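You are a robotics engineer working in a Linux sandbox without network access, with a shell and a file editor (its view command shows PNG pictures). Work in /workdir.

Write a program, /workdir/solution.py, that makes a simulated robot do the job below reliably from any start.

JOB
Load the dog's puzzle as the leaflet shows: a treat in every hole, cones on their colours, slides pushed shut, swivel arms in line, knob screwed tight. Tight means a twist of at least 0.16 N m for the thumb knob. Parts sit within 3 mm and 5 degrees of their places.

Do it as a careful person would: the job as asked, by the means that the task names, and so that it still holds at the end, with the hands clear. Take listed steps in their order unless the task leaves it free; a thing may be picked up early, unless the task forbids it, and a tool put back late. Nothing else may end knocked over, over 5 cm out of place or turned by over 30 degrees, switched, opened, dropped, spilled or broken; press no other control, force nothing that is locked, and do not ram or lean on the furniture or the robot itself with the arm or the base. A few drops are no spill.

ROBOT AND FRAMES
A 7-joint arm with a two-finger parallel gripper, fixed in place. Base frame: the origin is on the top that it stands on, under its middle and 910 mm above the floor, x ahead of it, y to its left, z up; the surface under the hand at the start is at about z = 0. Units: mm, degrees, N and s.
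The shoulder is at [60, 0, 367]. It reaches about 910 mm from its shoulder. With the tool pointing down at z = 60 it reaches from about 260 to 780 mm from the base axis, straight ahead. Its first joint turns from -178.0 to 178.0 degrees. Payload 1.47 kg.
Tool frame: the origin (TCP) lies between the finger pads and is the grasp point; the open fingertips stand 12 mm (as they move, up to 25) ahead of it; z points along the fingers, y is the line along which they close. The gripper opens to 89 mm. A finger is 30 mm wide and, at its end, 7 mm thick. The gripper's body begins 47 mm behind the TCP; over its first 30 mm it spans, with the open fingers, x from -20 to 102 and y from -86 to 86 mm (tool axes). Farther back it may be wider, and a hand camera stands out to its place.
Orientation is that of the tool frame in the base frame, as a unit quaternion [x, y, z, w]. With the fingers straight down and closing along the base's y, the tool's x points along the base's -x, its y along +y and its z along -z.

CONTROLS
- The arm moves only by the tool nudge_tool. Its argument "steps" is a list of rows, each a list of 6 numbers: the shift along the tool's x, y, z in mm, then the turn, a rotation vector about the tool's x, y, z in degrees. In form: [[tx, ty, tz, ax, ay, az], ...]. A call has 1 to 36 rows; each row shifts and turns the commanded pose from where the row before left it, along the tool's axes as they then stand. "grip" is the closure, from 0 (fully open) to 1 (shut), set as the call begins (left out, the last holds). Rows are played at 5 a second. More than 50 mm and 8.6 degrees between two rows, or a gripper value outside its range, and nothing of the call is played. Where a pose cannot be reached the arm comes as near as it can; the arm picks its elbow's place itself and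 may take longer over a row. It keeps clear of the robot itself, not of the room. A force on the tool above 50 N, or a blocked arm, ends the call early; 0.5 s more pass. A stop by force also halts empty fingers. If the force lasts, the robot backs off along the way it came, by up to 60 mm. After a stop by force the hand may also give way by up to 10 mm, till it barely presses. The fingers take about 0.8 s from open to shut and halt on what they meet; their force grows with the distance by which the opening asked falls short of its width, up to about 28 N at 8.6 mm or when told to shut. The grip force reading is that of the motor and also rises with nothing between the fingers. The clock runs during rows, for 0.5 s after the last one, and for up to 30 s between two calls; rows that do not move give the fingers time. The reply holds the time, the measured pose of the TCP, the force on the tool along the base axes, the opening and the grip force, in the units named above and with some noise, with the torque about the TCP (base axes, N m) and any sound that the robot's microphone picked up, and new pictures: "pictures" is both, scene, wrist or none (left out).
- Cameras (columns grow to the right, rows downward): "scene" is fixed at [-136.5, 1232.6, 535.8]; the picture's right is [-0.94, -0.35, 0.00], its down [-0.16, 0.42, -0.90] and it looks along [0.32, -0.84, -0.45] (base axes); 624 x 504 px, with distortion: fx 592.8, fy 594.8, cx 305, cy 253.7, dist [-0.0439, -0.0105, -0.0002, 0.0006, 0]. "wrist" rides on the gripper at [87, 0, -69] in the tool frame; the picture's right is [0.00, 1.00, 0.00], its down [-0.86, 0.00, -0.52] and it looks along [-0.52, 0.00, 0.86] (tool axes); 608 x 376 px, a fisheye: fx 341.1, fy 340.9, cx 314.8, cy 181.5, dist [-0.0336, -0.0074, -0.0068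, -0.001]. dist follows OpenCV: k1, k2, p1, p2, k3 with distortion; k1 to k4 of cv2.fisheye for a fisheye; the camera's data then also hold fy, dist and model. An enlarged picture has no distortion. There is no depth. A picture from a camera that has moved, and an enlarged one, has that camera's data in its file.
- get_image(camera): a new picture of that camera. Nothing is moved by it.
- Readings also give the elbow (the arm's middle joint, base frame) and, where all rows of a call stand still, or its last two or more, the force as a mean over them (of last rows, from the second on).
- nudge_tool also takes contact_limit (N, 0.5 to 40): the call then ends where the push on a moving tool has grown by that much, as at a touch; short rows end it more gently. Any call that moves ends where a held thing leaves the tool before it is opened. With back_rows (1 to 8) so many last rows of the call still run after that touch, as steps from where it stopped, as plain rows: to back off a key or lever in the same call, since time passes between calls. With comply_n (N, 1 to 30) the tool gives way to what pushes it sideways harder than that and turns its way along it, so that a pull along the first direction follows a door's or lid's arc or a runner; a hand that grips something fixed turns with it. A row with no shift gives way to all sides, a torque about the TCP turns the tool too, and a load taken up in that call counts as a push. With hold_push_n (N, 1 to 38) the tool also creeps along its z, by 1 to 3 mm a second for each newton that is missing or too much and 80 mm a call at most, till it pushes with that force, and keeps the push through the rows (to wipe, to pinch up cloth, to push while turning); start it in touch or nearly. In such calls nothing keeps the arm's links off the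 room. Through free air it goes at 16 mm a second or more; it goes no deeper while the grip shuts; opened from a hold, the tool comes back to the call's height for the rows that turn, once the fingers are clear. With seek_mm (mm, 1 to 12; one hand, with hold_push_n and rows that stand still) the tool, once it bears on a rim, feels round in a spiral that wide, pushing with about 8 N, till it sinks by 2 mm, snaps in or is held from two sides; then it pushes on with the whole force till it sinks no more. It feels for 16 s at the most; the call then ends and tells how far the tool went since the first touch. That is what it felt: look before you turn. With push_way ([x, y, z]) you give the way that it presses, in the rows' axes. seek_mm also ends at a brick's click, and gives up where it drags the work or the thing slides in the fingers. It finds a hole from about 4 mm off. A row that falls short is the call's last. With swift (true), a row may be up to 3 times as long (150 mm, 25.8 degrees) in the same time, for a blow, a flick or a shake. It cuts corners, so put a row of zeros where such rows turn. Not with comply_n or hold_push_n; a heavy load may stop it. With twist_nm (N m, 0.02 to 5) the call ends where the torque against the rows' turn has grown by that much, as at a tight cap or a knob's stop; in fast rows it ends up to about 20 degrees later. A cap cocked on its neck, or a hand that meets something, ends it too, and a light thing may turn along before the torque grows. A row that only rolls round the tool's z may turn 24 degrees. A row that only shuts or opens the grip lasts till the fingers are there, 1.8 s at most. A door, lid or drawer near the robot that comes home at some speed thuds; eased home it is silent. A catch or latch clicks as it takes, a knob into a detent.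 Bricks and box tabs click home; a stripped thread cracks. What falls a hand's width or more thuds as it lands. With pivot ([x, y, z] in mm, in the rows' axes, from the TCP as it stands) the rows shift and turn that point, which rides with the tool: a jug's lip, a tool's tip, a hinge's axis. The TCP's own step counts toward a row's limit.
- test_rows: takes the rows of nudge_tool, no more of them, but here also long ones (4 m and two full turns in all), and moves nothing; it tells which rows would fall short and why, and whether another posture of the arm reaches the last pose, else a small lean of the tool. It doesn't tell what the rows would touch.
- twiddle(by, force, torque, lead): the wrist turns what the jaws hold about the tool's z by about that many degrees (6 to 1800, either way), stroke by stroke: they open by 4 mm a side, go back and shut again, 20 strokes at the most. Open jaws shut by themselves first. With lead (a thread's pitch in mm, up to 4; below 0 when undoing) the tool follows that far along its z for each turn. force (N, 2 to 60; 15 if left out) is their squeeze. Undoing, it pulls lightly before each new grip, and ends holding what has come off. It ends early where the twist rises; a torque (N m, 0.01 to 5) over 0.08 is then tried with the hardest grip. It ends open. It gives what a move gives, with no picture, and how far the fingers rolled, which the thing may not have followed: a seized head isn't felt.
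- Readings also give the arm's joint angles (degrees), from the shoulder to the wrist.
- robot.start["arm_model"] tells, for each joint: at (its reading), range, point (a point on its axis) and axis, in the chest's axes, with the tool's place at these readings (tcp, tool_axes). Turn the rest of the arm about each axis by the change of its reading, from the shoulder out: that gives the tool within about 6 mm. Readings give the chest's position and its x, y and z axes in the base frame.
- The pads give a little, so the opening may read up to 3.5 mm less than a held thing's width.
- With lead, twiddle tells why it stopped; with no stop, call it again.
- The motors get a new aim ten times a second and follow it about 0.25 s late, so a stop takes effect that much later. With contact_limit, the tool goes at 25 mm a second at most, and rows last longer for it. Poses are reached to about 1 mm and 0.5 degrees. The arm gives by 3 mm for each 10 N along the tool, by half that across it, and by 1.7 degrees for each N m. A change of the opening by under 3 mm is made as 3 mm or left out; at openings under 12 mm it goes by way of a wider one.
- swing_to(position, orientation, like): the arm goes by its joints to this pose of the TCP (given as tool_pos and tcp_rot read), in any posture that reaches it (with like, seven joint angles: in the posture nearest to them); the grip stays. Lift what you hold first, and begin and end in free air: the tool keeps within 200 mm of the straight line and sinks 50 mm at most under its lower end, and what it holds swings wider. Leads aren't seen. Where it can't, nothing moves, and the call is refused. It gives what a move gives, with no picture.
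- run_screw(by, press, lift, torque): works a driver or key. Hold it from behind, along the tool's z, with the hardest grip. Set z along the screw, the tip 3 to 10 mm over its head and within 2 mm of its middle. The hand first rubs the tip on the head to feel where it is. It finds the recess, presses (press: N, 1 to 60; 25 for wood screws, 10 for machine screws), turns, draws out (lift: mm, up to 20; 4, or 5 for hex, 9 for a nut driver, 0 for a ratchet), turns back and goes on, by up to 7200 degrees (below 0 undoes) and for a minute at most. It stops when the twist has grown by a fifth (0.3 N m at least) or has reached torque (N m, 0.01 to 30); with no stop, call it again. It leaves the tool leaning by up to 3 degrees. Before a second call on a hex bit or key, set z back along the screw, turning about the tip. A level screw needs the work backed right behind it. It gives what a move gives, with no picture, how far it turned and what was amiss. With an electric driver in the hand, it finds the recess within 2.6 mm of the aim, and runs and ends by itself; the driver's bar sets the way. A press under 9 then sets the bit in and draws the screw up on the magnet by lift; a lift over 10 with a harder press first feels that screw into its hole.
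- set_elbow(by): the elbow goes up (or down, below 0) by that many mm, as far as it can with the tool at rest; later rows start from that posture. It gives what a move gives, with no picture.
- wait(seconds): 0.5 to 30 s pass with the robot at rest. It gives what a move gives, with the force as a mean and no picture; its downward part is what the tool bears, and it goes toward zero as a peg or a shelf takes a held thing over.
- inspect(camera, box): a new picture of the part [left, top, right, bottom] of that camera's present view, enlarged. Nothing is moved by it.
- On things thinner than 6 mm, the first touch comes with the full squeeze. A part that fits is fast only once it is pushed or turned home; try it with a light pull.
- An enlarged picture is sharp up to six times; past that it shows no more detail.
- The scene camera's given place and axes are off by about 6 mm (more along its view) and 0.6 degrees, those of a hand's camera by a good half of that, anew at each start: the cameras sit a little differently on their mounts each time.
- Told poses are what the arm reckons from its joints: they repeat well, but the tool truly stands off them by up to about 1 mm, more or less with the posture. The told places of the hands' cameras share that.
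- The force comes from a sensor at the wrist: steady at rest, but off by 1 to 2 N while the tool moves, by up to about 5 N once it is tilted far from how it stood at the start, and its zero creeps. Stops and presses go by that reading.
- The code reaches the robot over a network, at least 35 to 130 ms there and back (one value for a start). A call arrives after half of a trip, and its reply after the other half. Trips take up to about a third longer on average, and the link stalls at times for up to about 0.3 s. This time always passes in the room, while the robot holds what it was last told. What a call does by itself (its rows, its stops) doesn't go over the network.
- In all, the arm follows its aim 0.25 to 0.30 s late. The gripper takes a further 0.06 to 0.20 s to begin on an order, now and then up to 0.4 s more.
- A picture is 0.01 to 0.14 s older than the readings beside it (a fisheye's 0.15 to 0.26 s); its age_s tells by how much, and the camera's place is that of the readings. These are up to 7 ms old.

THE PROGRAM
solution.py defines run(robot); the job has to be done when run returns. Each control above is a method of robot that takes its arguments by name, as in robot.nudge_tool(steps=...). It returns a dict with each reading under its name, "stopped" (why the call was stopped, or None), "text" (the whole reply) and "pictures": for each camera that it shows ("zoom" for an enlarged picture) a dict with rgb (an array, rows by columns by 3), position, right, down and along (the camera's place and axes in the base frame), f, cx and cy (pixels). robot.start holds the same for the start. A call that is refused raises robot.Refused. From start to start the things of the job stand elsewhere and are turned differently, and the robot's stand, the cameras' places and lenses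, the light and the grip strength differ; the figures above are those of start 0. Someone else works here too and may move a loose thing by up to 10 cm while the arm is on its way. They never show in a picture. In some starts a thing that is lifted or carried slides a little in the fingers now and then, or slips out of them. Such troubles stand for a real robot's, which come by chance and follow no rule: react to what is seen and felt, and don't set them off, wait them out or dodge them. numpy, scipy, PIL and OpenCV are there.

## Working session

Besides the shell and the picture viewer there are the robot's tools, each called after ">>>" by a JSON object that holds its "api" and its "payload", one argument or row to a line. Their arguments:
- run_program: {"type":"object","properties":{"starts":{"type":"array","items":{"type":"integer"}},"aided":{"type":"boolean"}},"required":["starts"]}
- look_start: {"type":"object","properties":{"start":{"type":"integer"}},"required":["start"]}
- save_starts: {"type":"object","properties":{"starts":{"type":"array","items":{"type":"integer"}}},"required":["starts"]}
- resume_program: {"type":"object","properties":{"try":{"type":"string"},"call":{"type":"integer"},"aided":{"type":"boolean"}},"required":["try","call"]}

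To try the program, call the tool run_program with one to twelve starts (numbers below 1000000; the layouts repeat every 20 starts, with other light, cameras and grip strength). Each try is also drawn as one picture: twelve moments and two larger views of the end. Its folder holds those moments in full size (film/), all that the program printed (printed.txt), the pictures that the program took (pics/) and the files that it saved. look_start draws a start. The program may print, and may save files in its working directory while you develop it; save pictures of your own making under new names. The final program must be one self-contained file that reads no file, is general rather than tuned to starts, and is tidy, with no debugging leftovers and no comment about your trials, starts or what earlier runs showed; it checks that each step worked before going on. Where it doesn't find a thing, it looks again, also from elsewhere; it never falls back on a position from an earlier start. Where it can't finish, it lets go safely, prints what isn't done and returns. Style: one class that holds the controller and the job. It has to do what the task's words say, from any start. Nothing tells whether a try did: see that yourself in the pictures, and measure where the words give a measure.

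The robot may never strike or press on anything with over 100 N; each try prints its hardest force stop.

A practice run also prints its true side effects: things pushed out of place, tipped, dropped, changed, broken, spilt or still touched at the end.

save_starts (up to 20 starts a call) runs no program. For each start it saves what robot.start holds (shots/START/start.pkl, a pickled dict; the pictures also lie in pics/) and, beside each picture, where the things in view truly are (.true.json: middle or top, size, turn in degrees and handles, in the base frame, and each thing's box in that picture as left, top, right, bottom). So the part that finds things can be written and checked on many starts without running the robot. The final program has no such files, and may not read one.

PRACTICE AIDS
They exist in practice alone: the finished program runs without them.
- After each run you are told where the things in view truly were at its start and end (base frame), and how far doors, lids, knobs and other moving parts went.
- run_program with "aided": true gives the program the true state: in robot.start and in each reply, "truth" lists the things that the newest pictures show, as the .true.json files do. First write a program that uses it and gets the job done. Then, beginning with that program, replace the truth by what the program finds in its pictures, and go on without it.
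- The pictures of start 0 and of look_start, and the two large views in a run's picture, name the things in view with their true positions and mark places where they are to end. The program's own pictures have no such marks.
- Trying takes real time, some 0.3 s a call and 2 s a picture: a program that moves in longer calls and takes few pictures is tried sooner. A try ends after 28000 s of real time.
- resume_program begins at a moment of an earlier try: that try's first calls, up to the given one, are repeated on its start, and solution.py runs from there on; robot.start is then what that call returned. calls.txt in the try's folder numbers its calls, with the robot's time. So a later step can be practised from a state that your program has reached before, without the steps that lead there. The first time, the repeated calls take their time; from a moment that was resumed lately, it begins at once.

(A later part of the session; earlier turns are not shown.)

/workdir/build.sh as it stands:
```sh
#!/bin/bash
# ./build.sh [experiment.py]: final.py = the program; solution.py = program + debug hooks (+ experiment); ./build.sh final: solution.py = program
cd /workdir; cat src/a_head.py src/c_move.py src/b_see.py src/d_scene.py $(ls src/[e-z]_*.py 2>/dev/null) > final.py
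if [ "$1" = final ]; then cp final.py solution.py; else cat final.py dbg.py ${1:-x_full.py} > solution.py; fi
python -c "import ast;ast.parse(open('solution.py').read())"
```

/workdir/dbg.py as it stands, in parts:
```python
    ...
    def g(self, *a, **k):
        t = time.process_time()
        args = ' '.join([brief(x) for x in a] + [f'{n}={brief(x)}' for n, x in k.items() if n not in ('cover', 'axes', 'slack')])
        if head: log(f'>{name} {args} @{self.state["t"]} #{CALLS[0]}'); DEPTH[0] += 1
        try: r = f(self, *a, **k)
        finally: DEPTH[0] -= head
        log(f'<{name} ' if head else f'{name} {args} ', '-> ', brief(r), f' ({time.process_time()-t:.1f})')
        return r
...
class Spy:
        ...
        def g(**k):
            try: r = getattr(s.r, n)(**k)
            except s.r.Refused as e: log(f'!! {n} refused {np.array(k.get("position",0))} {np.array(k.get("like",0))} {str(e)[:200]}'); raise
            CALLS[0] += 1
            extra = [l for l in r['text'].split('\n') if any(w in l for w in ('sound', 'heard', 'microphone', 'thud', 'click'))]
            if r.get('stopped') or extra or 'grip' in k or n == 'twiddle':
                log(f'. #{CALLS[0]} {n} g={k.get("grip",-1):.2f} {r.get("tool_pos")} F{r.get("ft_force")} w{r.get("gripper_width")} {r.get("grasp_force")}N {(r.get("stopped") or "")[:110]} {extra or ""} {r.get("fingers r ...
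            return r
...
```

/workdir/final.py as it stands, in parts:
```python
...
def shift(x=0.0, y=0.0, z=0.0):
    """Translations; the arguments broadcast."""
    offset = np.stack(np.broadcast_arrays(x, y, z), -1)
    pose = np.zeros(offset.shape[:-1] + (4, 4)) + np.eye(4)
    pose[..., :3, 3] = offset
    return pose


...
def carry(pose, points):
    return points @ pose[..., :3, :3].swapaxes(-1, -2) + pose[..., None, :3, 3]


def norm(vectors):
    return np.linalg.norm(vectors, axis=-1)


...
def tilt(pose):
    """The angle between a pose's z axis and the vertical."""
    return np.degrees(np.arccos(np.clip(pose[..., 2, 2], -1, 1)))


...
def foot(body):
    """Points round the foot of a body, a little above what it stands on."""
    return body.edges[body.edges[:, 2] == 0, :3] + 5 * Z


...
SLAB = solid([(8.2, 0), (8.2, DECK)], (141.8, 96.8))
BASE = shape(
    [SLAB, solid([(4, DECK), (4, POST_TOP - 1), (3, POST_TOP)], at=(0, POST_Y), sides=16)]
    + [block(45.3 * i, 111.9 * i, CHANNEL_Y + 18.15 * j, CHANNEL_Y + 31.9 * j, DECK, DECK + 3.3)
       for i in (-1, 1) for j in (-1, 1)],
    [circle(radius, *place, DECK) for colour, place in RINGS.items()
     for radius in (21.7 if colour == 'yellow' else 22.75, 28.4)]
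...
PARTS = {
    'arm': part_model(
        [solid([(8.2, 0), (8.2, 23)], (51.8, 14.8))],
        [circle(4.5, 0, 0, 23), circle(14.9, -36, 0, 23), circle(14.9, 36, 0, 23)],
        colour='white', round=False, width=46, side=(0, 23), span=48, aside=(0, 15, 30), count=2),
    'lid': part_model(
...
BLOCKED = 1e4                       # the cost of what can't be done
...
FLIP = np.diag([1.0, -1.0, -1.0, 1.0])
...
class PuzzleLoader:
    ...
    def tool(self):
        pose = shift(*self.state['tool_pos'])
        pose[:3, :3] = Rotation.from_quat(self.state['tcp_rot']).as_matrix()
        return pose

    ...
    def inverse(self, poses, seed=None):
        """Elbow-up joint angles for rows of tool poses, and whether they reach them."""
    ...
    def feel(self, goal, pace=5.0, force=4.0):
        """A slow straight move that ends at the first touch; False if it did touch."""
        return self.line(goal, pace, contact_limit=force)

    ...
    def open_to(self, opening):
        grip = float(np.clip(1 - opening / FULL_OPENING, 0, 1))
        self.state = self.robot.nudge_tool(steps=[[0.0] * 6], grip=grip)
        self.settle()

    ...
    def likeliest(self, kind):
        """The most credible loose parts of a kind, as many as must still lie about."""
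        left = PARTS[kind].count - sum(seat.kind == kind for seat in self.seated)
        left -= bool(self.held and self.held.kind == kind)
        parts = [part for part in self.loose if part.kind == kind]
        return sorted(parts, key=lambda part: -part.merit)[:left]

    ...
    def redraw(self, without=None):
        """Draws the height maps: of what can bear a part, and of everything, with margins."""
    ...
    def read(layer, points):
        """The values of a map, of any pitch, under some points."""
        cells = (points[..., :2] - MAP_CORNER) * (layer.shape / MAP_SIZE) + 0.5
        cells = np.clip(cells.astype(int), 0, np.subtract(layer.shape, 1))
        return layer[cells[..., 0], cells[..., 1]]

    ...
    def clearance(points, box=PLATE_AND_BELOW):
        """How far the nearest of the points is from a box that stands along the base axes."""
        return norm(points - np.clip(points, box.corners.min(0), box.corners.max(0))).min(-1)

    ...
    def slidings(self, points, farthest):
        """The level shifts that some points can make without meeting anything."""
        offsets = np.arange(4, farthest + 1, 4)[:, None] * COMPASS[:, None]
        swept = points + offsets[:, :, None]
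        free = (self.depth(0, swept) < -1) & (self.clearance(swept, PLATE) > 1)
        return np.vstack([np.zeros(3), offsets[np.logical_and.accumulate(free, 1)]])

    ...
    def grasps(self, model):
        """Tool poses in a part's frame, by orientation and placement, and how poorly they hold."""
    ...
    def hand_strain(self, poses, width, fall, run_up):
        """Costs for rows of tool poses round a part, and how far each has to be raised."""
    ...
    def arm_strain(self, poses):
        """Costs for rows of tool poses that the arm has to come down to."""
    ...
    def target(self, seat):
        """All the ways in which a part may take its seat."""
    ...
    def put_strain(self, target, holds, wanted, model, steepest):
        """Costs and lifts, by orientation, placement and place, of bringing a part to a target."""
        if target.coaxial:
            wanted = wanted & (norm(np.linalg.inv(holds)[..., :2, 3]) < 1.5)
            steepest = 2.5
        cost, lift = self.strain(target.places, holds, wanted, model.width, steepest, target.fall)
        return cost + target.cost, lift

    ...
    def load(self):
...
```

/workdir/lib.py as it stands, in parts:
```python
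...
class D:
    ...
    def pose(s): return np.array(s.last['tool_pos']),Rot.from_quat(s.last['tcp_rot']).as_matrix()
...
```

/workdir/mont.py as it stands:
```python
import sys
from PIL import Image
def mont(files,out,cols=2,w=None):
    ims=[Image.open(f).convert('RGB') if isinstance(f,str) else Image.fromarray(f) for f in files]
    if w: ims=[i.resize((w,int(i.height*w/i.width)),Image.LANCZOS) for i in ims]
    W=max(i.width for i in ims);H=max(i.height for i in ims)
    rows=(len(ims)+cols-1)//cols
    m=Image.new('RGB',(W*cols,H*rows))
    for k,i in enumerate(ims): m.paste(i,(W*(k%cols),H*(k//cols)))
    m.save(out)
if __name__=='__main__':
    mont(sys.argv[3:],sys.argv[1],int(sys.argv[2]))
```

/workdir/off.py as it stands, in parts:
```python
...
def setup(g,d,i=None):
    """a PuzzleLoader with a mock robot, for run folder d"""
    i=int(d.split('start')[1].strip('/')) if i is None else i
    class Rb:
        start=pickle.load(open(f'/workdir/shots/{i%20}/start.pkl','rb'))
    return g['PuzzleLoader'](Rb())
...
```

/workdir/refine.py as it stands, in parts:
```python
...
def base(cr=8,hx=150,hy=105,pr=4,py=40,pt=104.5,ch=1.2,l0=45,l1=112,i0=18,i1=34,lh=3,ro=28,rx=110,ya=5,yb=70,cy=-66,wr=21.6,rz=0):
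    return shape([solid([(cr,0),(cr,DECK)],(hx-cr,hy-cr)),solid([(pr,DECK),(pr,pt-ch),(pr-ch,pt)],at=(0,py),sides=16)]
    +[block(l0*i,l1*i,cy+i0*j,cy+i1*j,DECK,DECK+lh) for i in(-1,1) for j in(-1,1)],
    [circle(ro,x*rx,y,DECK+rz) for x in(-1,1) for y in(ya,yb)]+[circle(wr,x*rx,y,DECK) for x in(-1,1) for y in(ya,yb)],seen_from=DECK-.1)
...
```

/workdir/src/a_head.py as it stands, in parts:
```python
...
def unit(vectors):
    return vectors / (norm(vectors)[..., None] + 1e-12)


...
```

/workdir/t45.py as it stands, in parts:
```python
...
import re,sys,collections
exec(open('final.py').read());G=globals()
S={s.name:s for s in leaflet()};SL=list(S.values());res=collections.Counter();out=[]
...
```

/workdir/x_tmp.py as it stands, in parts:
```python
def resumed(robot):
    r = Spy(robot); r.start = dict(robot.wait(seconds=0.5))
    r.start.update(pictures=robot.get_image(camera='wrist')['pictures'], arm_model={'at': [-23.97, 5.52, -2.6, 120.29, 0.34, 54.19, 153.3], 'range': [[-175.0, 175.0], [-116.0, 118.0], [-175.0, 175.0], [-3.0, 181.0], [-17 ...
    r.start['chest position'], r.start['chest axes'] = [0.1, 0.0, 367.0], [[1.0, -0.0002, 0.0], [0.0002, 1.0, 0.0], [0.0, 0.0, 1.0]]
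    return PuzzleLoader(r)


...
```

>>> {"api": "run_program", "payload": {
  "starts": [43,48,51,45,49,57]
}}

```text
start 43: the program ran to its end; ended at 1414 s after 999 calls; force stops 0; side effects: none; picture: runs/037_start43/film.png
truly, at the start (base frame, mm): dog puzzle base middle [220.0, 235.0, 52.0], turned -90.0 degrees; dog treat middle [124.0, 651.0, 18.0], turned 93.0 degrees; dog treat middle [33.0, 531.0, 8.0], turned -110.0 degrees; dog treat middle [228.0, 448.0, 8.0], turned -18.0 degrees; dog treat middle [134.0, 596.0, 18.0], turned 1.0 degrees; dog treat middle [338.0, 517.0, 8.0], turned -22.0 degrees; dog treat middle [427.0, 645.0, 8.0], turned 28.0 degrees; dog treat middle [365.0, 699.0, 18.0], turned 136.0 degrees; dog treat middle [-14.0, 647.0, 8.0], turned -115.0 degrees; dog treat middle [132.0, 723.0, 18.0], turned 87.0 degrees; dog treat middle [398.0, 357.0, 8.0], turned -80.0 degrees; red cone middle [116.0, 451.0, 25.0], turned -95.0 degrees; yellow cone middle [330.0, 449.0, 25.0], turned 27.0 degrees; green cone middle [13.0, 398.0, 25.0], turned 115.0 degrees; blue cone middle [282.0, 672.0, 35.0], turned 111.0 degrees; slide cover middle [407.0, 25.0, 14.0], turned 79.0 degrees
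truly, at the end (base frame, mm): dog puzzle base middle [234.0, 231.0, 52.0], turned -90.0 degrees; dog treat middle [274.0, 268.0, 46.0], turned -102.0 degrees; dog treat middle [274.0, 196.0, 46.0], turned 78.0 degrees; dog treat middle [365.0, 699.0, 18.0], turned 136.0 degrees; dog treat middle [132.0, 723.0, 18.0], turned 87.0 degrees; red cone middle [240.0, 341.0, 49.0], turned -146.0 degrees; yellow cone middle [305.0, 341.0, 49.0], turned 29.0 degrees; green cone middle [304.0, 120.0, 49.0], turned 115.0 degrees; blue cone middle [239.0, 121.0, 49.0], turned 170.0 degrees; slide cover middle [169.0, 151.0, 40.0], turned 90.0 degrees; slide cover middle [168.0, 313.0, 40.0], turned -90.0 degrees; swivel arm middle [206.0, -23.0, 22.0], turned -86.0 degrees; swivel arm middle [275.0, 230.0, 46.0], turned 89.0 degrees; swivel cover middle [356.0, -59.0, 16.0], turned 175.0 degrees; thumb knob middle [247.0, -9.0, 22.0], turned -59.0 degrees; dog puzzle leaflet middle [593.0, 351.0, 133.0], turned -79.0 degrees
Not done: upper swivel arm, left treat in the upper arm, right treat in the upper arm, lid, knob
1413.7 s 999 calls 157 cpu {'straight': 99, 'glide': 155, 'swing': 341}

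start 48: the program ran to its end; ended at 941 s after 658 calls; force stops 0; side effects: none; picture: runs/037_start48/film.png
truly, at the start (base frame, mm): dog puzzle base middle [236.0, -116.0, 52.0], turned -136.0 degrees; dog treat middle [537.0, 405.0, 8.0], turned -24.0 degrees; dog treat middle [463.0, 287.0, 8.0], turned 164.0 degrees; dog treat middle [499.0, 223.0, 18.0], turned 161.0 degrees; dog treat middle [373.0, 46.0, 8.0], turned 149.0 degrees; dog treat middle [440.0, -27.0, 8.0], turned -122.0 degrees; dog treat middle [152.0, 97.0, 8.0], turned 22.0 degrees; dog treat middle [296.0, 120.0, 8.0], turned 102.0 degrees; dog treat middle [656.0, 107.0, 18.0], turned 90.0 degrees; dog treat middle [644.0, 265.0, 8.0], turned -97.0 degrees; dog treat middle [421.0, 74.0, 8.0], turned 99.0 degrees; red cone middle [730.0, 27.0, 25.0], turned 46.0 degrees; yellow cone middle [303.0, 231.0, 25.0], turned 55.0 degrees; green cone middle [500.0, -77.0, 25.0], turned 43.0 degrees; blue cone middle [694.0, 151.0, 35.0], turned -80.0 degrees; slide cover middle [-31.0, -410.0, 24.0], turned -175.0 degrees
truly, at the end (base frame, mm): dog puzzle base middle [236.0, -116.0, 52.0], turned -136.0 degrees; dog treat middle [537.0, 405.0, 8.0], turned -24.0 degrees; dog treat middle [463.0, 287.0, 8.0], turned 164.0 degrees; dog treat middle [321.0, -44.0, 27.0], turned 164.0 degrees; dog treat middle [206.0, -243.0, 27.0], turned 149.0 degrees; dog treat middle [162.0, -195.0, 27.0], turned -120.0 degrees; dog treat middle [152.0, 97.0, 8.0], turned 22.0 degrees; dog treat middle [365.0, -92.0, 27.0], turned 103.0 degrees; dog treat middle [656.0, 107.0, 18.0], turned 90.0 degrees; dog treat middle [530.0, 181.0, 18.0], turned -15.0 degrees;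 red cone middle [730.0, 27.0, 25.0], turned 46.0 degrees; yellow cone middle [303.0, 231.0, 25.0], turned 55.0 degrees; green cone middle [500.0, -77.0, 25.0], turned 43.0 degrees; blue cone middle [694.0, 151.0, 35.0], turned -80.0 degrees; slide cover middle [-31.0, -410.0, 24.0], turned -175.0 degrees; slide cover middle [218.0, -438.0, 14.0], turned 49.0 degrees
Not done: treat under the right slide, left slide, right slide, blue cone, green cone, yellow cone, red cone, lower swivel arm, left treat in the lower arm, right treat in the lower arm, upper swivel arm, left treat in the upper arm, right treat in the upper arm, lid, knob
941.2 s 658 calls 158 cpu {'straight': 86, 'glide': 62, 'swing': 190}

start 51: the program ran to its end; ended at 1647 s after 953 calls; force stops 0; side effects: none; picture: runs/037_start51/film.png
truly, at the start (base frame, mm): dog puzzle base middle [260.0, 79.0, 52.0], turned -92.0 degrees; dog treat middle [266.0, 654.0, 8.0], turned 43.0 degrees; dog treat middle [261.0, 470.0, 18.0], turned -100.0 degrees; dog treat middle [408.0, 592.0, 18.0], turned -51.0 degrees; dog treat middle [228.0, 275.0, 8.0], turned 44.0 degrees; dog treat middle [243.0, 385.0, 12.0], turned -108.0 degrees; dog treat middle [456.0, 352.0, 8.0], turned -162.0 degrees; dog treat middle [410.0, 214.0, 8.0], turned 119.0 degrees; dog treat middle [320.0, 347.0, 8.0], turned 168.0 degrees; dog treat middle [491.0, 406.0, 8.0], turned -94.0 degrees; dog treat middle [114.0, 643.0, 8.0], turned 37.0 degrees; red cone middle [244.0, 715.0, 25.0], turned 155.0 degrees; yellow cone middle [77.0, 359.0, 25.0], turned -69.0 degrees; green cone middle [607.0, 449.0, 25.0], turned -99.0 degrees; blue cone middle [152.0, 330.0, 25.0], turned 168.0 degrees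; slide cover middle [234.0, -347.0, 24.0], turned -173.0 degrees
truly, at the end (base frame, mm): dog puzzle base middle [259.0, 79.0, 52.0], turned -92.0 degrees; red cone middle [267.0, 189.0, 49.0], turned 96.0 degrees; yellow cone middle [332.0, 186.0, 49.0], turned -75.0 degrees; green cone middle [326.0, -33.0, 49.0], turned 170.0 degrees; blue cone middle [260.0, -31.0, 49.0], turned -178.0 degrees; slide cover middle [195.0, 162.0, 40.0], turned -92.0 degrees; slide cover middle [191.0, 0.0, 40.0], turned -92.0 degrees; swivel arm middle [299.0, 78.0, 69.0], turned -92.0 degrees; swivel arm middle [299.0, 77.0, 46.0], turned 88.0 degrees; swivel cover middle [299.0, 78.0, 86.0], turned 88.0 degrees; thumb knob middle [299.0, 78.0, 104.0], turned -113.0 degrees; dog puzzle leaflet middle [654.0, 197.0, 133.0], turned -89.0 degrees; biscuit barrel lid middle [640.0, -200.0, 189.0], turned -120.0 degrees
The puzzle is loaded.
1647.2 s 953 calls 138 cpu {'straight': 174, 'glide': 191, 'swing': 330}

start 45: the program ran to its end; ended at 1750 s after 1119 calls; force stops 0; side effects: none; picture: runs/037_start45/film.png
truly, at the start (base frame, mm): dog puzzle base middle [270.0, 185.0, 52.0], turned -90.0 degrees; dog treat middle [93.0, 241.0, 8.0], turned -66.0 degrees; dog treat middle [262.0, 372.0, 8.0], turned 83.0 degrees; dog treat middle [94.0, 398.0, 8.0], turned -9.0 degrees; dog treat middle [514.0, 565.0, 8.0], turned 28.0 degrees; dog treat middle [49.0, 617.0, 8.0], turned -50.0 degrees; dog treat middle [445.0, 352.0, 8.0], turned 16.0 degrees; dog treat middle [307.0, 723.0, 11.0], turned -3.0 degrees; dog treat middle [349.0, 385.0, 8.0], turned -146.0 degrees; dog treat middle [199.0, 408.0, 8.0], turned -101.0 degrees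; red cone middle [230.0, 636.0, 35.0], turned -74.0 degrees; yellow cone middle [292.0, 546.0, 35.0], turned 87.0 degrees; green cone middle [21.0, 516.0, 25.0], turned 21.0 degrees; blue cone middle [352.0, 613.0, 35.0], turned 40.0 degrees; slide cover middle [272.0, -231.0, 24.0], turned -71.0 degrees; slide cover middle [436.0, 137.0, 14.0], turned -150.0 degrees
truly, at the end (base frame, mm): dog puzzle base middle [269.0, 186.0, 52.0], turned -90.0 degrees; red cone middle [275.0, 296.0, 49.0], turned -128.0 degrees; yellow cone middle [339.0, 295.0, 49.0], turned 85.0 degrees; green cone middle [339.0, 76.0, 49.0], turned 20.0 degrees; blue cone middle [274.0, 75.0, 49.0], turned 79.0 degrees; slide cover middle [204.0, 267.0, 40.0], turned 90.0 degrees; slide cover middle [203.0, 105.0, 40.0], turned 90.0 degrees; swivel arm middle [309.0, 185.0, 46.0], turned -90.0 degrees; swivel arm middle [309.0, 186.0, 69.0], turned -90.0 degrees; swivel cover middle [310.0, 186.0, 86.0], turned 90.0 degrees; thumb knob middle [309.0, 186.0, 104.0], turned -176.0 degrees; dog puzzle leaflet middle [616.0, 305.0, 133.0], turned -98.0 degrees
The puzzle is loaded.
1749.9 s 1119 calls 152 cpu {'straight': 191, 'glide': 181, 'swing': 385}

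start 49: the program ran to its end; ended at 2021 s after 1170 calls; force stops 0; side effects: none; picture: runs/037_start49/film.png
truly, at the start (base frame, mm): dog puzzle base middle [266.0, 98.0, 52.0], turned -87.0 degrees; dog treat middle [536.0, 486.0, 8.0], turned -3.0 degrees; dog treat middle [172.0, 465.0, 18.0], turned -87.0 degrees; dog treat middle [127.0, 705.0, 8.0], turned 47.0 degrees; dog treat middle [137.0, 304.0, 8.0], turned 130.0 degrees; dog treat middle [107.0, 355.0, 8.0], turned 8.0 degrees; dog treat middle [278.0, 293.0, 8.0], turned -139.0 degrees; dog treat middle [416.0, 88.0, 8.0], turned -76.0 degrees; dog treat middle [208.0, 578.0, 18.0], turned -117.0 degrees; dog treat middle [161.0, 534.0, 18.0], turned -166.0 degrees; dog treat middle [53.0, 648.0, 8.0], turned 28.0 degrees; red cone middle [16.0, 231.0, 25.0], turned -124.0 degrees; yellow cone middle [7.0, 456.0, 25.0], turned -162.0 degrees; green cone middle [38.0, 338.0, 25.0], turned -37.0 degrees; blue cone middle [448.0, 443.0, 21.0], turned 33.0 degrees; slide cover middle [206.0, -350.0, 14.0], turned -29.0 degrees
truly, at the end (base frame, mm): dog puzzle base middle [266.0, 97.0, 52.0], turned -87.0 degrees; red cone middle [264.0, 207.0, 49.0], turned -120.0 degrees; yellow cone middle [329.0, 212.0, 49.0], turned -163.0 degrees; green cone middle [342.0, -8.0, 49.0], turned -96.0 degrees; blue cone middle [277.0, -12.0, 49.0], turned 40.0 degrees; slide cover middle [205.0, 13.0, 40.0], turned 93.0 degrees; slide cover middle [195.0, 173.0, 40.0], turned -87.0 degrees; swivel arm middle [305.0, 99.0, 69.0], turned 93.0 degrees; swivel arm middle [306.0, 99.0, 46.0], turned -87.0 degrees; swivel cover middle [306.0, 100.0, 86.0], turned -86.0 degrees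; thumb knob middle [306.0, 100.0, 104.0], turned -159.0 degrees; dog puzzle leaflet middle [579.0, 246.0, 133.0], turned -91.0 degrees
The puzzle is loaded.
2021.4 s 1170 calls 215 cpu {'straight': 319, 'glide': 254, 'swing': 409}

start 57: the program ran to its end; ended at 1748 s after 1015 calls; force stops 0; side effects: none; picture: runs/037_start57/film.png
truly, at the start (base frame, mm): dog puzzle base middle [261.0, 110.0, 52.0], turned -77.0 degrees; dog treat middle [261.0, 319.0, 8.0], turned -37.0 degrees; dog treat middle [189.0, 590.0, 18.0], turned -92.0 degrees; dog treat middle [208.0, 334.0, 8.0], turned 94.0 degrees; dog treat middle [239.0, 721.0, 8.0], turned 158.0 degrees; dog treat middle [-12.0, 459.0, 8.0], turned 45.0 degrees; dog treat middle [361.0, 314.0, 8.0], turned -164.0 degrees; dog treat middle [152.0, 393.0, 11.0], turned 84.0 degrees; dog treat middle [31.0, 293.0, 8.0], turned 4.0 degrees; dog treat middle [540.0, 546.0, 8.0], turned -115.0 degrees; dog treat middle [171.0, 688.0, 8.0], turned 1.0 degrees; red cone middle [442.0, 437.0, 35.0], turned -169.0 degrees; yellow cone middle [317.0, 411.0, 35.0], turned -108.0 degrees; green cone middle [451.0, 154.0, 25.0], turned 131.0 degrees; blue cone middle [404.0, 591.0, 35.0], turned 60.0 degrees; slide cover middle [231.0, -366.0, 14.0], turned -123.0 degrees
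truly, at the end (base frame, mm): dog puzzle base middle [261.0, 110.0, 52.0], turned -77.0 degrees; red cone middle [242.0, 218.0, 49.0], turned -165.0 degrees; yellow cone middle [305.0, 233.0, 49.0], turned -112.0 degrees; green cone middle [354.0, 18.0, 49.0], turned 24.0 degrees; blue cone middle [290.0, 4.0, 49.0], turned 57.0 degrees; slide cover middle [214.0, 16.0, 40.0], turned -77.0 degrees; slide cover middle [178.0, 174.0, 40.0], turned -77.0 degrees; swivel arm middle [300.0, 119.0, 69.0], turned -77.0 degrees; swivel arm middle [300.0, 119.0, 46.0], turned 103.0 degrees; swivel cover middle [300.0, 119.0, 86.0], turned -77.0 degrees; thumb knob middle [300.0, 119.0, 104.0], turned -84.0 degrees; dog puzzle leaflet middle [616.0, 238.0, 133.0], turned -95.0 degrees
The puzzle is loaded.
1747.7 s 1015 calls 136 cpu {'straight': 226, 'glide': 223, 'swing': 322}
```

```bash
cd /workdir && cp -r src src_037; python sum.py 037_start4[38] 420 | grep -v "^  L.*: low-\( low-\)*$"; awk '/>fill upper swivel/{p=1} p{print}' runs/037_start43/log.txt | cut -c1-200 | grep -v "see_base\|measure\|>study\|g=" | head -24
```

```text
== 037_start43 el arm, left treat in the upper arm, right treat in the upper arm, lid, knob | 1413.7 s 999 calls 157 cpu {'straight': 99, 'glide': 155, 'swing': 341}
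  L143 t left slide #245: trav- pick- trav- pick-
  L542 upper tarm #771: NOPLAN DRAG meas:v191=.25 NOPLAN DRAG NOPLAN DRAG cost97 low- pick- cost131 low- pick- cost216 low- pick- cost251 low- pick- cost338 low- pick- cost371 low- pick- NOPLAN DRAG NOPLAN DRAG
== 037_start48 ivel arm, left treat in the upper arm, right treat in the upper arm, lid, knob | 941.2 s 658 calls 158 cpu {'straight': 86, 'glide': 62, 'swing': 190}
  L20 t blue cone #74: pick:v24=.09 pick-
  L183 t right slide #300: cost79 aside+ cost108 aside+ cost158 aside+ cost208 aside+ cost208 aside+ cost208 aside+ cost208 aside+ cost208 aside+ cost208 aside+ cost208 aside+ cost208 aside+
>fill upper swivel arm @1111.3 #771
  <study -> {kind=arm pose=<[160.7 -21.8   9.9] y91.0 t0.0> merit=2.00} (3.3)
  plan {kind=arm pose=<[160.7 -21.8   9.9] y91.0 t0.0> merit=2.00} upper swivel arm 0 -> None (0.2)
  >drag {kind=arm pose=<[160.7 -21.8   9.9] y91.0 t0.0> merit=2.00} [44.  0.  0.] @1127.5 #782
    best_stroke arr(1464, 4, 4) <[160.7 -21.8  34.4] y0.0 t0.0> <[204.7 -21.8  34.4] y0.0 t0.0> 0 -> <[ 9.6  4.5 27.5] y-96.1 t40.0> (1.9)
    lower <[170.3 -17.4  62. ] y-96.1 t40.0> -> True (0.0)
  <drag -> None (2.1)
  <study -> {kind=arm pose=<[203.  -23.2   9.7] y93.1 t0.0> merit=2.00} (4.6)
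  plan {kind=arm pose=<[203.  -23.2   9.7] y93.1 t0.0> merit=2.00} upper swivel arm 1 -> None (0.2)
  >drag {kind=arm pose=<[203.  -23.2   9.7] y93.1 t0.0> merit=2.00} [4. 0. 0.] @1176.1 #809
    best_stroke arr(1464, 4, 4) <[203.  -23.2  34.2] y0.0 t0.0> <[207.  -23.2  34.2] y0.0 t0.0> 0 -> <[-0.4  0.  28.8] y0.0 t30.0> (0.9)
    lower <[202.7 -23.2  63. ] y0.0 t30.0> -> True (0.0)
  <drag -> None (1.0)
  <study -> {kind=arm pose=<[204.7 -22.9  10.3] y93.1 t0.0> merit=2.00} (2.2)
  plan {kind=arm pose=<[204.7 -22.9  10.3] y93.1 t0.0> merit=2.00} upper swivel arm 2 -> None (0.2)
  >drag {kind=arm pose=<[204.7 -22.9  10.3] y93.1 t0.0> merit=2.00} [ 3.9 -1.   0. ] @1206.3 #831
    best_stroke arr(1464, 4, 4) <[204.7 -22.9  34.8] y0.0 t0.0> <[208.5 -24.   34.8] y0.0 t0.0> 0 -> <[-0.4  0.  28.8] y0.0 t30.0> (0.9)
    lower <[204.3 -22.9  63.5] y0.0 t30.0> -> True (0.0)
  <drag -> None (1.0)
  <study -> {kind=arm pose=<[206.7 -23.4  10.3] y93.7 t0.0> merit=2.00} (2.2)
  plan {kind=arm pose=<[206.7 -23.4  10.3] y93.7 t0.0> merit=2.00} upper swivel arm 3 -> {cost=97.37 hold=<[41.7  0.  32.2] y0.0 t30.0> direct=True} (0.4)
  >pick {kind=arm pose=<[206.7 -23.4  10.3] y93.7 t0.0> merit=2.00} {cost=97.37 hold=<[41.7  0.  32.2] y0.0 t30.0> direct=True} @1229.8 #849
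    fit pick [v202] 1.00 d[-1.   0.8 -0.8 -0.   0.   0. ]
    lower <[208.4 -64.2  41.7] y-86.4 t30.0> -> False (0.0)
```

```bash
cd /workdir && awk '/>fill upper swivel/{p=1} p{print}' runs/037_start43/log.txt | grep "stopped\|plan \|lower" | cut -c1-130 | sed -n 7,22p; python show.py 037_start43 196:l 198:l 202:l; awk '/>fill treat under the right slide/{p=1} p{print}' runs/037_start48/log.txt | cut -c1-200 | grep "plan \|best_put\|see_base" | head -4
```

```text
  plan {kind=arm pose=<[206.7 -23.4  10.3] y93.7 t0.0> merit=2.00} upper swivel arm 3 -> {cost=97.37 hold=<[41.7  0.  32.2] y0.0 t
    lower <[208.4 -64.2  41.7] y-86.4 t30.0> -> False (0.0)
  plan {kind=arm pose=<[206.8 -23.4  10.3] y93.6 t0.0> merit=2.00} upper swivel arm 4 -> {cost=130.96 hold=<[47.9  0.  39. ] y0.0 
    lower <[208.5 -70.   48.9] y-86.3 t130.0> -> False (0.0)
  plan {kind=arm pose=<[206.8 -23.4  10.3] y93.6 t0.0> merit=2.00} upper swivel arm 5 -> {cost=215.98 hold=<[41.7  0.  32.2] y0.0 
    lower <[208.3 -64.3  41.9] y-86.4 t30.0> -> False (0.0)
  plan {kind=arm pose=<[206.8 -23.4  10.3] y93.6 t0.0> merit=2.00} upper swivel arm 6 -> {cost=251.07 hold=<[47.9  0.  39. ] y0.0 
    lower <[208.7 -70.4  48.7] y-86.3 t130.0> -> False (0.0)
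  plan {kind=arm pose=<[206.7 -23.4  10.2] y93.6 t0.0> merit=2.00} upper swivel arm 7 -> {cost=337.85 hold=<[41.7  0.  32.2] y0.0 
    lower <[208.5 -64.   41.7] y-86.4 t30.0> -> False (0.0)
  plan {kind=arm pose=<[206.8 -23.5  10.1] y93.6 t0.0> merit=2.00} upper swivel arm 8 -> {cost=370.52 hold=<[47.9  0.  39. ] y0.0 
    lower <[208.5 -70.   48.7] y-86.4 t130.0> -> False (0.0)
  plan {kind=arm pose=<[206.7 -23.5  10.3] y93.6 t0.0> merit=2.00} upper swivel arm 9 -> None (0.3)
    lower <[206.3 -23.5  63.6] y0.0 t30.0> -> True (0.0)
  plan {kind=arm pose=<[207.2 -24.6  10.3] y93.6 t0.0> merit=2.00} upper swivel arm 10 -> None (0.3)
>check lower swivel arm @1405.1 #992
  plan {kind=treat pose=<[644.2 264.6   0.4] y3.8 t0.0> merit=2.00} treat under the right slide 0 -> {cost=78.52 hold=<[ 0.6  0.  31.6] y0.0 t20.0> direct=False} (5.4)
    best_put {cost=arr(96,)} -> <[530. 180.  10.] y180.0 t0.0> (0.1)
  plan {kind=treat pose=<[530.  178.9  10.5] y179.3 t0.0> merit=2.00} treat under the right slide 1 -> {cost=107.65 hold=<[ 0.   0.  29.1] y0.0 t0.0> direct=False} (5.4)
    best_put {cost=arr(96,)} -> <[530. 180.  10.] y30.0 t0.0> (0.1)
```

View /workdir/pics/a.png

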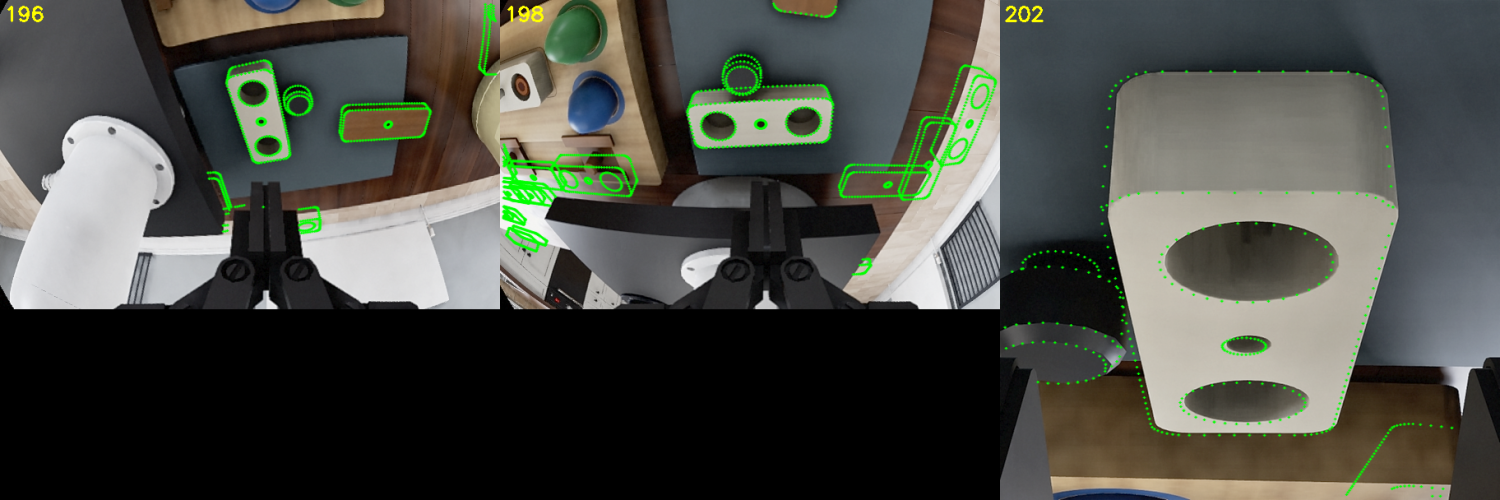

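```bash
cd /workdir && ls runs/037_start48/p*.pkl | sed -n 6,9p; cat >> off.py <<'EOF'
def planstate(g,d,call):
    import gzip
    c=setup(g,d);f=[x for x in sorted(glob.glob(d+'/p*.pkl')) if int(x[-8:-4])>=call][0];P=pickle.load(gzip.open(f))
    c.elbow_room=P['room'].astype(np.float32);c.ground=P['ground'];c.tabletop=P['top'];c.base=P['base'];c.loose=[g['Record'](**p) for p in P['loose']];c.balked=P['balked']
    S=list(g['leaflet']());k=[s.name for s in S].index(P['seat']);c.seated=S[:k];c.redraw()
    return c,c.loose[P['i']],S[k]
EOF
cat > t46.py <<'EOF'
from off import *
exec(open('final.py').read());G=globals()
c,part,seat=planstate(G,'runs/037_start48',345)
p=(c.base@seat.pose)[:3,3];print(seat.name,p,'clear',c.clearance(p[None]),'balked',len(c.balked),'room',c.read(c.elbow_room,p))
for k in PARTS:
    for q in c.likeliest(k):
        if norm((q.pose[:3,3]-p)[:2])<150: print(q.kind,q.pose[:3,3].round(),round(q.merit,2))
m=PARTS['treat'];holds,sl=c.grasps(m);T=c.target(seat);print('target',T.cost.min())
cost,lift=c.put_strain(T,holds,sl<BLOCKED,m,66);cost=cost+sl[...,None]
for o in range(len(holds)):
    if cost[o].min()<BLOCKED:
        i=np.unravel_index(cost[o].argmin(),cost[o].shape);P=shift(z=lift[o][i])@T.places[i[1]]@holds[o,i[0]]
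        print(o,round(cost[o].min()),'tilt',round(tilt(P@FLIP)),'lift',lift[o][i].round(),'arm',c.arm_strain(P[None]).round(),'hand',c.hand_strain((T.places[i[1]]@holds[o,i[0]])[None],22,28,0)[0].round(),'sl',sl[o,i[0]].round(),c.inverse(P[None])[0].round())
EOF
python t46.py
```

```text
runs/037_start48/p0267.pkl
runs/037_start48/p0309.pkl
runs/037_start48/p0343.pkl
runs/037_start48/p0376.pkl
treat under the right slide [ 133.16 -125.24    8.26] clear 0.0 balked 0 room 278.5
target 10000.0
```

```bash
cd /workdir && grep -A14 ">make_room" runs/037_start48/log.txt | cut -c1-220 | head -12; for r in 026_start8 037_start43; do grep -A7 ">make_room" runs/$r/log.txt | grep best_str | cut -c1-200; done; cat > t47.py <<'EOF'
from off import *
exec(open('final.py').read());G=globals()
c,part,seat=planstate(G,'runs/037_start48',0)
c.redraw(BASE);rim=carry(c.base,foot(SLAB));print(len(c.slidings(rim,36)))
d=c.read(c.heights[0],rim)-rim[:,2];print(rim[d>=-1].round()[::4],d[d>=-1].round()[::4])
for k in PARTS:
    for q in c.likeliest(k):
        if norm((q.pose[:3,3]-c.base[:3,3])[:2])<260: print(q.kind,q.pose[:3,3].round(),round(q.merit,2))
EOF
python t47.py
```

```text
>make_room  @74.5 #58
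  best_stroke arr(24, 4, 4) <[ 236.3 -116.8    0.2] y-136.3 t0.0> <[ 261.8 -142.3    0.2] y-136.3 t0.0> 24.00 -> <[ 0.  40.  87.2] y105.0 t0.0> (0.1)
  . #59 nudge_tool g=0.73 [254.0, -67.0, 264.5] F[0.3, -0.1, 0.0] w23.6 0.1N   
  fit see_base [v18] 0.92 d[-0.5  0.  -0.2 -0.   0.   0. ]
  see_base  -> True (0.1)
  lower <[ 263.5 -145.7   87.2] y-31.3 t0.0> -> True (0.0)
  . #67 nudge_tool g=0.97 [263.6, -144.9, 86.9] F[-0.9, -0.7, 0.1] w8.0 16.5N   
  . #69 nudge_tool g=-1.00 [265.2, -146.0, 85.9] F[2.1, -2.0, 0.0] w8.0 17.0N stopped in row 4: the force on the tool changed by as much as was asked; the commanded pose now lies on the ro  
  . #70 nudge_tool g=0.73 [264.3, -145.8, 86.8] F[0.0, 0.1, -0.1] w23.6 0.1N   
  fit see_base [v19] 0.92 d[-1.4 -0.5 -0.1 -0.   0.   0. ]
  see_base  -> True (0.1)
<make_room -> True (0.3)
  best_stroke arr(24, 4, 4) <[ 236.3 -115.6    0.1] y-136.7 t0.0> <[ 272.3 -115.6    0.1] y-136.7 t0.0> 16.00 -> <[ 0.  40.  87.2] y105.0 t0.0> (0.1)
  best_stroke arr(24, 4, 4) <[220.6 234.9  -0. ] y-89.9 t0.0> <[240.6 234.9  -0. ] y-89.9 t0.0> 24.00 -> <[ 0.  40.  87.2] y135.0 t0.0> (0.1)
217
[] []
arm [ 146. -350.    3.] 1.65
treat [439. -28.   0.] 2.03
treat [373.  45.   1.] 2.0
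treat [295. 119.   0.] 1.98
treat [152.  96.  -0.] 1.71
```

```bash
cd /workdir && python show.py 037_start48 14:b 16:b 18:b; grep -A9 ">make_room" runs/037_start43/log.txt | grep "#" | cut -c1-150;  grep -A9 ">make_room" runs/026_start8/log.txt | grep "#" | cut -c1-150; grep -l ">make_room" runs/0[23]*/log.txt | wc -l; grep -A9 ">make_room" runs/0[123]*/log.txt | grep "stopped in" | cut -c1-150
```

```text
>make_room  @76.0 #59
  . #60 nudge_tool g=0.73 [173.2, 245.6, 264.1] F[0.1, 0.1, -0.3] w24.5 0.1N   
  . #68 nudge_tool g=0.97 [260.3, 235.4, 86.9] F[-1.9, 2.2, -0.2] w8.2 16.8N   
  . #71 nudge_tool g=0.73 [276.4, 233.0, 84.5] F[-0.4, 0.2, -0.3] w23.5 0.0N   
>make_room  @80.3 #60
  . #61 nudge_tool g=0.73 [246.7, -64.2, 264.9] F[0.1, -0.6, -0.7] w23.6 0.1N   
>fill treat under the blue cone @102.9 #64
  >study {kind=treat pose=<[373.5  45.4   0.1] y-1.2 t0.4> merit=2.07} @102.9 #64
26
runs/037_start48/log.txt-  . #69 nudge_tool g=-1.00 [265.2, -146.0, 85.9] F[2.1, -2.0, 0.0] w8.0 17.0N stopped in row 4: the force on the tool changed
```

View /workdir/pics/a.png

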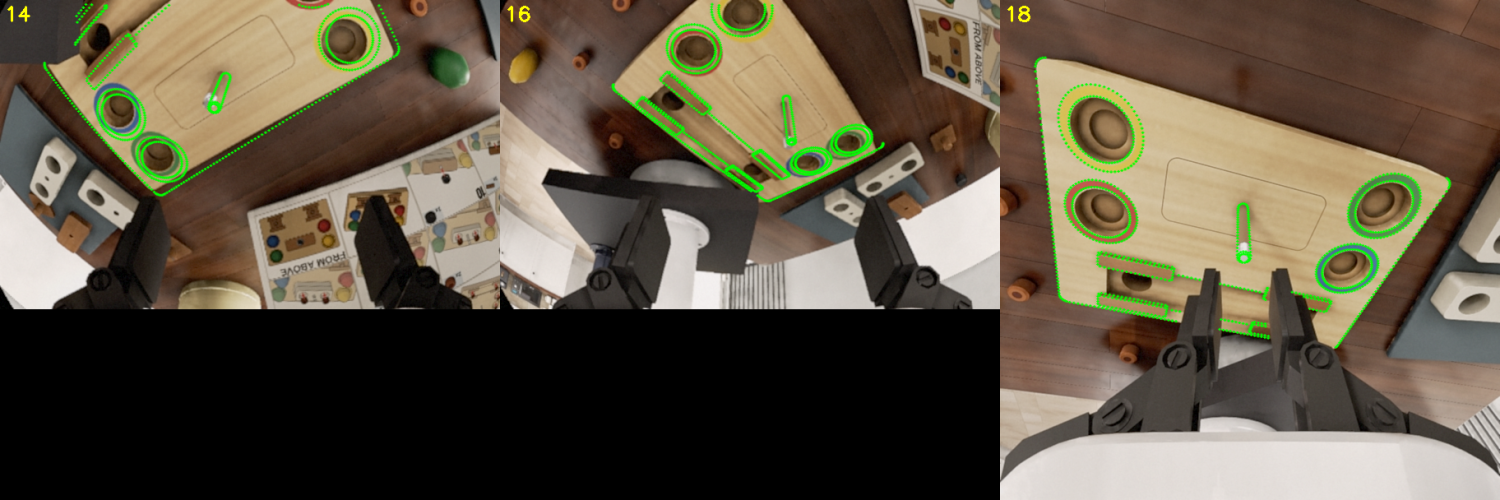

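```bash
cd /workdir && cat x_res.py > x_tmp.py && cat >> x_tmp.py <<'EOF'

def run(robot):
    c = resumed(robot); p0 = c.tool(); d = unit(np.array([1., -1, 0]))
    c.open_to(0)
    for k in range(1, 9):
        ok = c.feel(shift(*4 * k * d) @ p0, 2, 30); c.state = c.robot.wait(seconds=0.6)
        print(k, ok, (c.tool() - p0)[:3, 3], c.state['ft_force'], c.state['wrist_torque'], c.state['grasp_force'])
    c.open_to(24)
EOF
./build.sh x_tmp.py
```

```text
(no output)
```

>>> {"api": "resume_program", "payload": {
  "try": "037_start48",
  "call": 68
}}

```text
start 48: the program ran to its end; ended at 129 s after 22 calls; force stops 0; side effects: none; picture: runs/038_start48/film.png
truly, at the start (base frame, mm): dog puzzle base middle [236.0, -116.0, 52.0], turned -136.0 degrees; dog treat middle [537.0, 405.0, 8.0], turned -24.0 degrees; dog treat middle [463.0, 287.0, 8.0], turned 164.0 degrees; dog treat middle [499.0, 223.0, 18.0], turned 161.0 degrees; dog treat middle [373.0, 46.0, 8.0], turned 149.0 degrees; dog treat middle [440.0, -27.0, 8.0], turned -122.0 degrees; dog treat middle [152.0, 97.0, 8.0], turned 22.0 degrees; dog treat middle [296.0, 120.0, 8.0], turned 102.0 degrees; dog treat middle [656.0, 107.0, 18.0], turned 90.0 degrees; dog treat middle [644.0, 265.0, 8.0], turned -97.0 degrees; dog treat middle [421.0, 74.0, 8.0], turned 99.0 degrees; red cone middle [730.0, 27.0, 25.0], turned 46.0 degrees; yellow cone middle [303.0, 231.0, 25.0], turned 55.0 degrees; green cone middle [500.0, -77.0, 25.0], turned 43.0 degrees; blue cone middle [694.0, 151.0, 35.0], turned -80.0 degrees; slide cover middle [-31.0, -410.0, 24.0], turned -175.0 degrees
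truly, at the end (base frame, mm): dog puzzle base middle [255.0, -137.0, 52.0], turned -136.0 degrees; dog treat middle [537.0, 405.0, 8.0], turned -24.0 degrees; dog treat middle [463.0, 287.0, 8.0], turned 164.0 degrees; dog treat middle [499.0, 223.0, 18.0], turned 161.0 degrees; dog treat middle [373.0, 46.0, 8.0], turned 149.0 degrees; dog treat middle [440.0, -27.0, 8.0], turned -122.0 degrees; dog treat middle [152.0, 97.0, 8.0], turned 22.0 degrees; dog treat middle [296.0, 120.0, 8.0], turned 102.0 degrees; dog treat middle [656.0, 107.0, 18.0], turned 90.0 degrees; dog treat middle [644.0, 265.0, 8.0], turned -97.0 degrees; dog treat middle [421.0, 74.0, 8.0], turned 99.0 degrees; red cone middle [730.0, 27.0, 25.0], turned 46.0 degrees; yellow cone middle [303.0, 231.0, 25.0], turned 55.0 degrees; green cone middle [500.0, -77.0, 25.0], turned 43.0 degrees; blue cone middle [694.0, 151.0, 35.0], turned -80.0 degrees; slide cover middle [-31.0, -410.0, 24.0], turned -175.0 degrees
1 True [ 0.1 -0.1 -0.1] [-3.4, 4.7, 3.8] [0.08, 0.06, -0.01] 27.8
2 True [ 1.5 -1.8 -0.4] [-4.1, 8.0, 4.4] [0.18, 0.07, -0.02] 27.7
3 True [ 3.2 -4.  -1. ] [-5.8, 8.2, 4.2] [0.17, 0.13, -0.02] 28.1
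4 True [ 6.6 -7.9 -1.7] [-4.6, 5.6, -0.1] [0.12, 0.11, 0.0] 27.5
5 True [ 13.  -13.9  -2.4] [-1.0, 0.7, -3.4] [-0.03, 0.02, 0.03] 27.9
6 True [ 16.4 -17.4  -2.6] [0.4, -0.1, -2.5] [0.0, 0.01, -0.03] 28.5
7 True [ 18.6 -19.5  -2.1] [-0.9, 0.9, -3.6] [-0.01, 0.0, 0.02] 27.9
8 True [ 21.4 -22.5  -2.1] [-0.8, 0.9, -3.5] [0.01, -0.01, -0.04] 27.4
```

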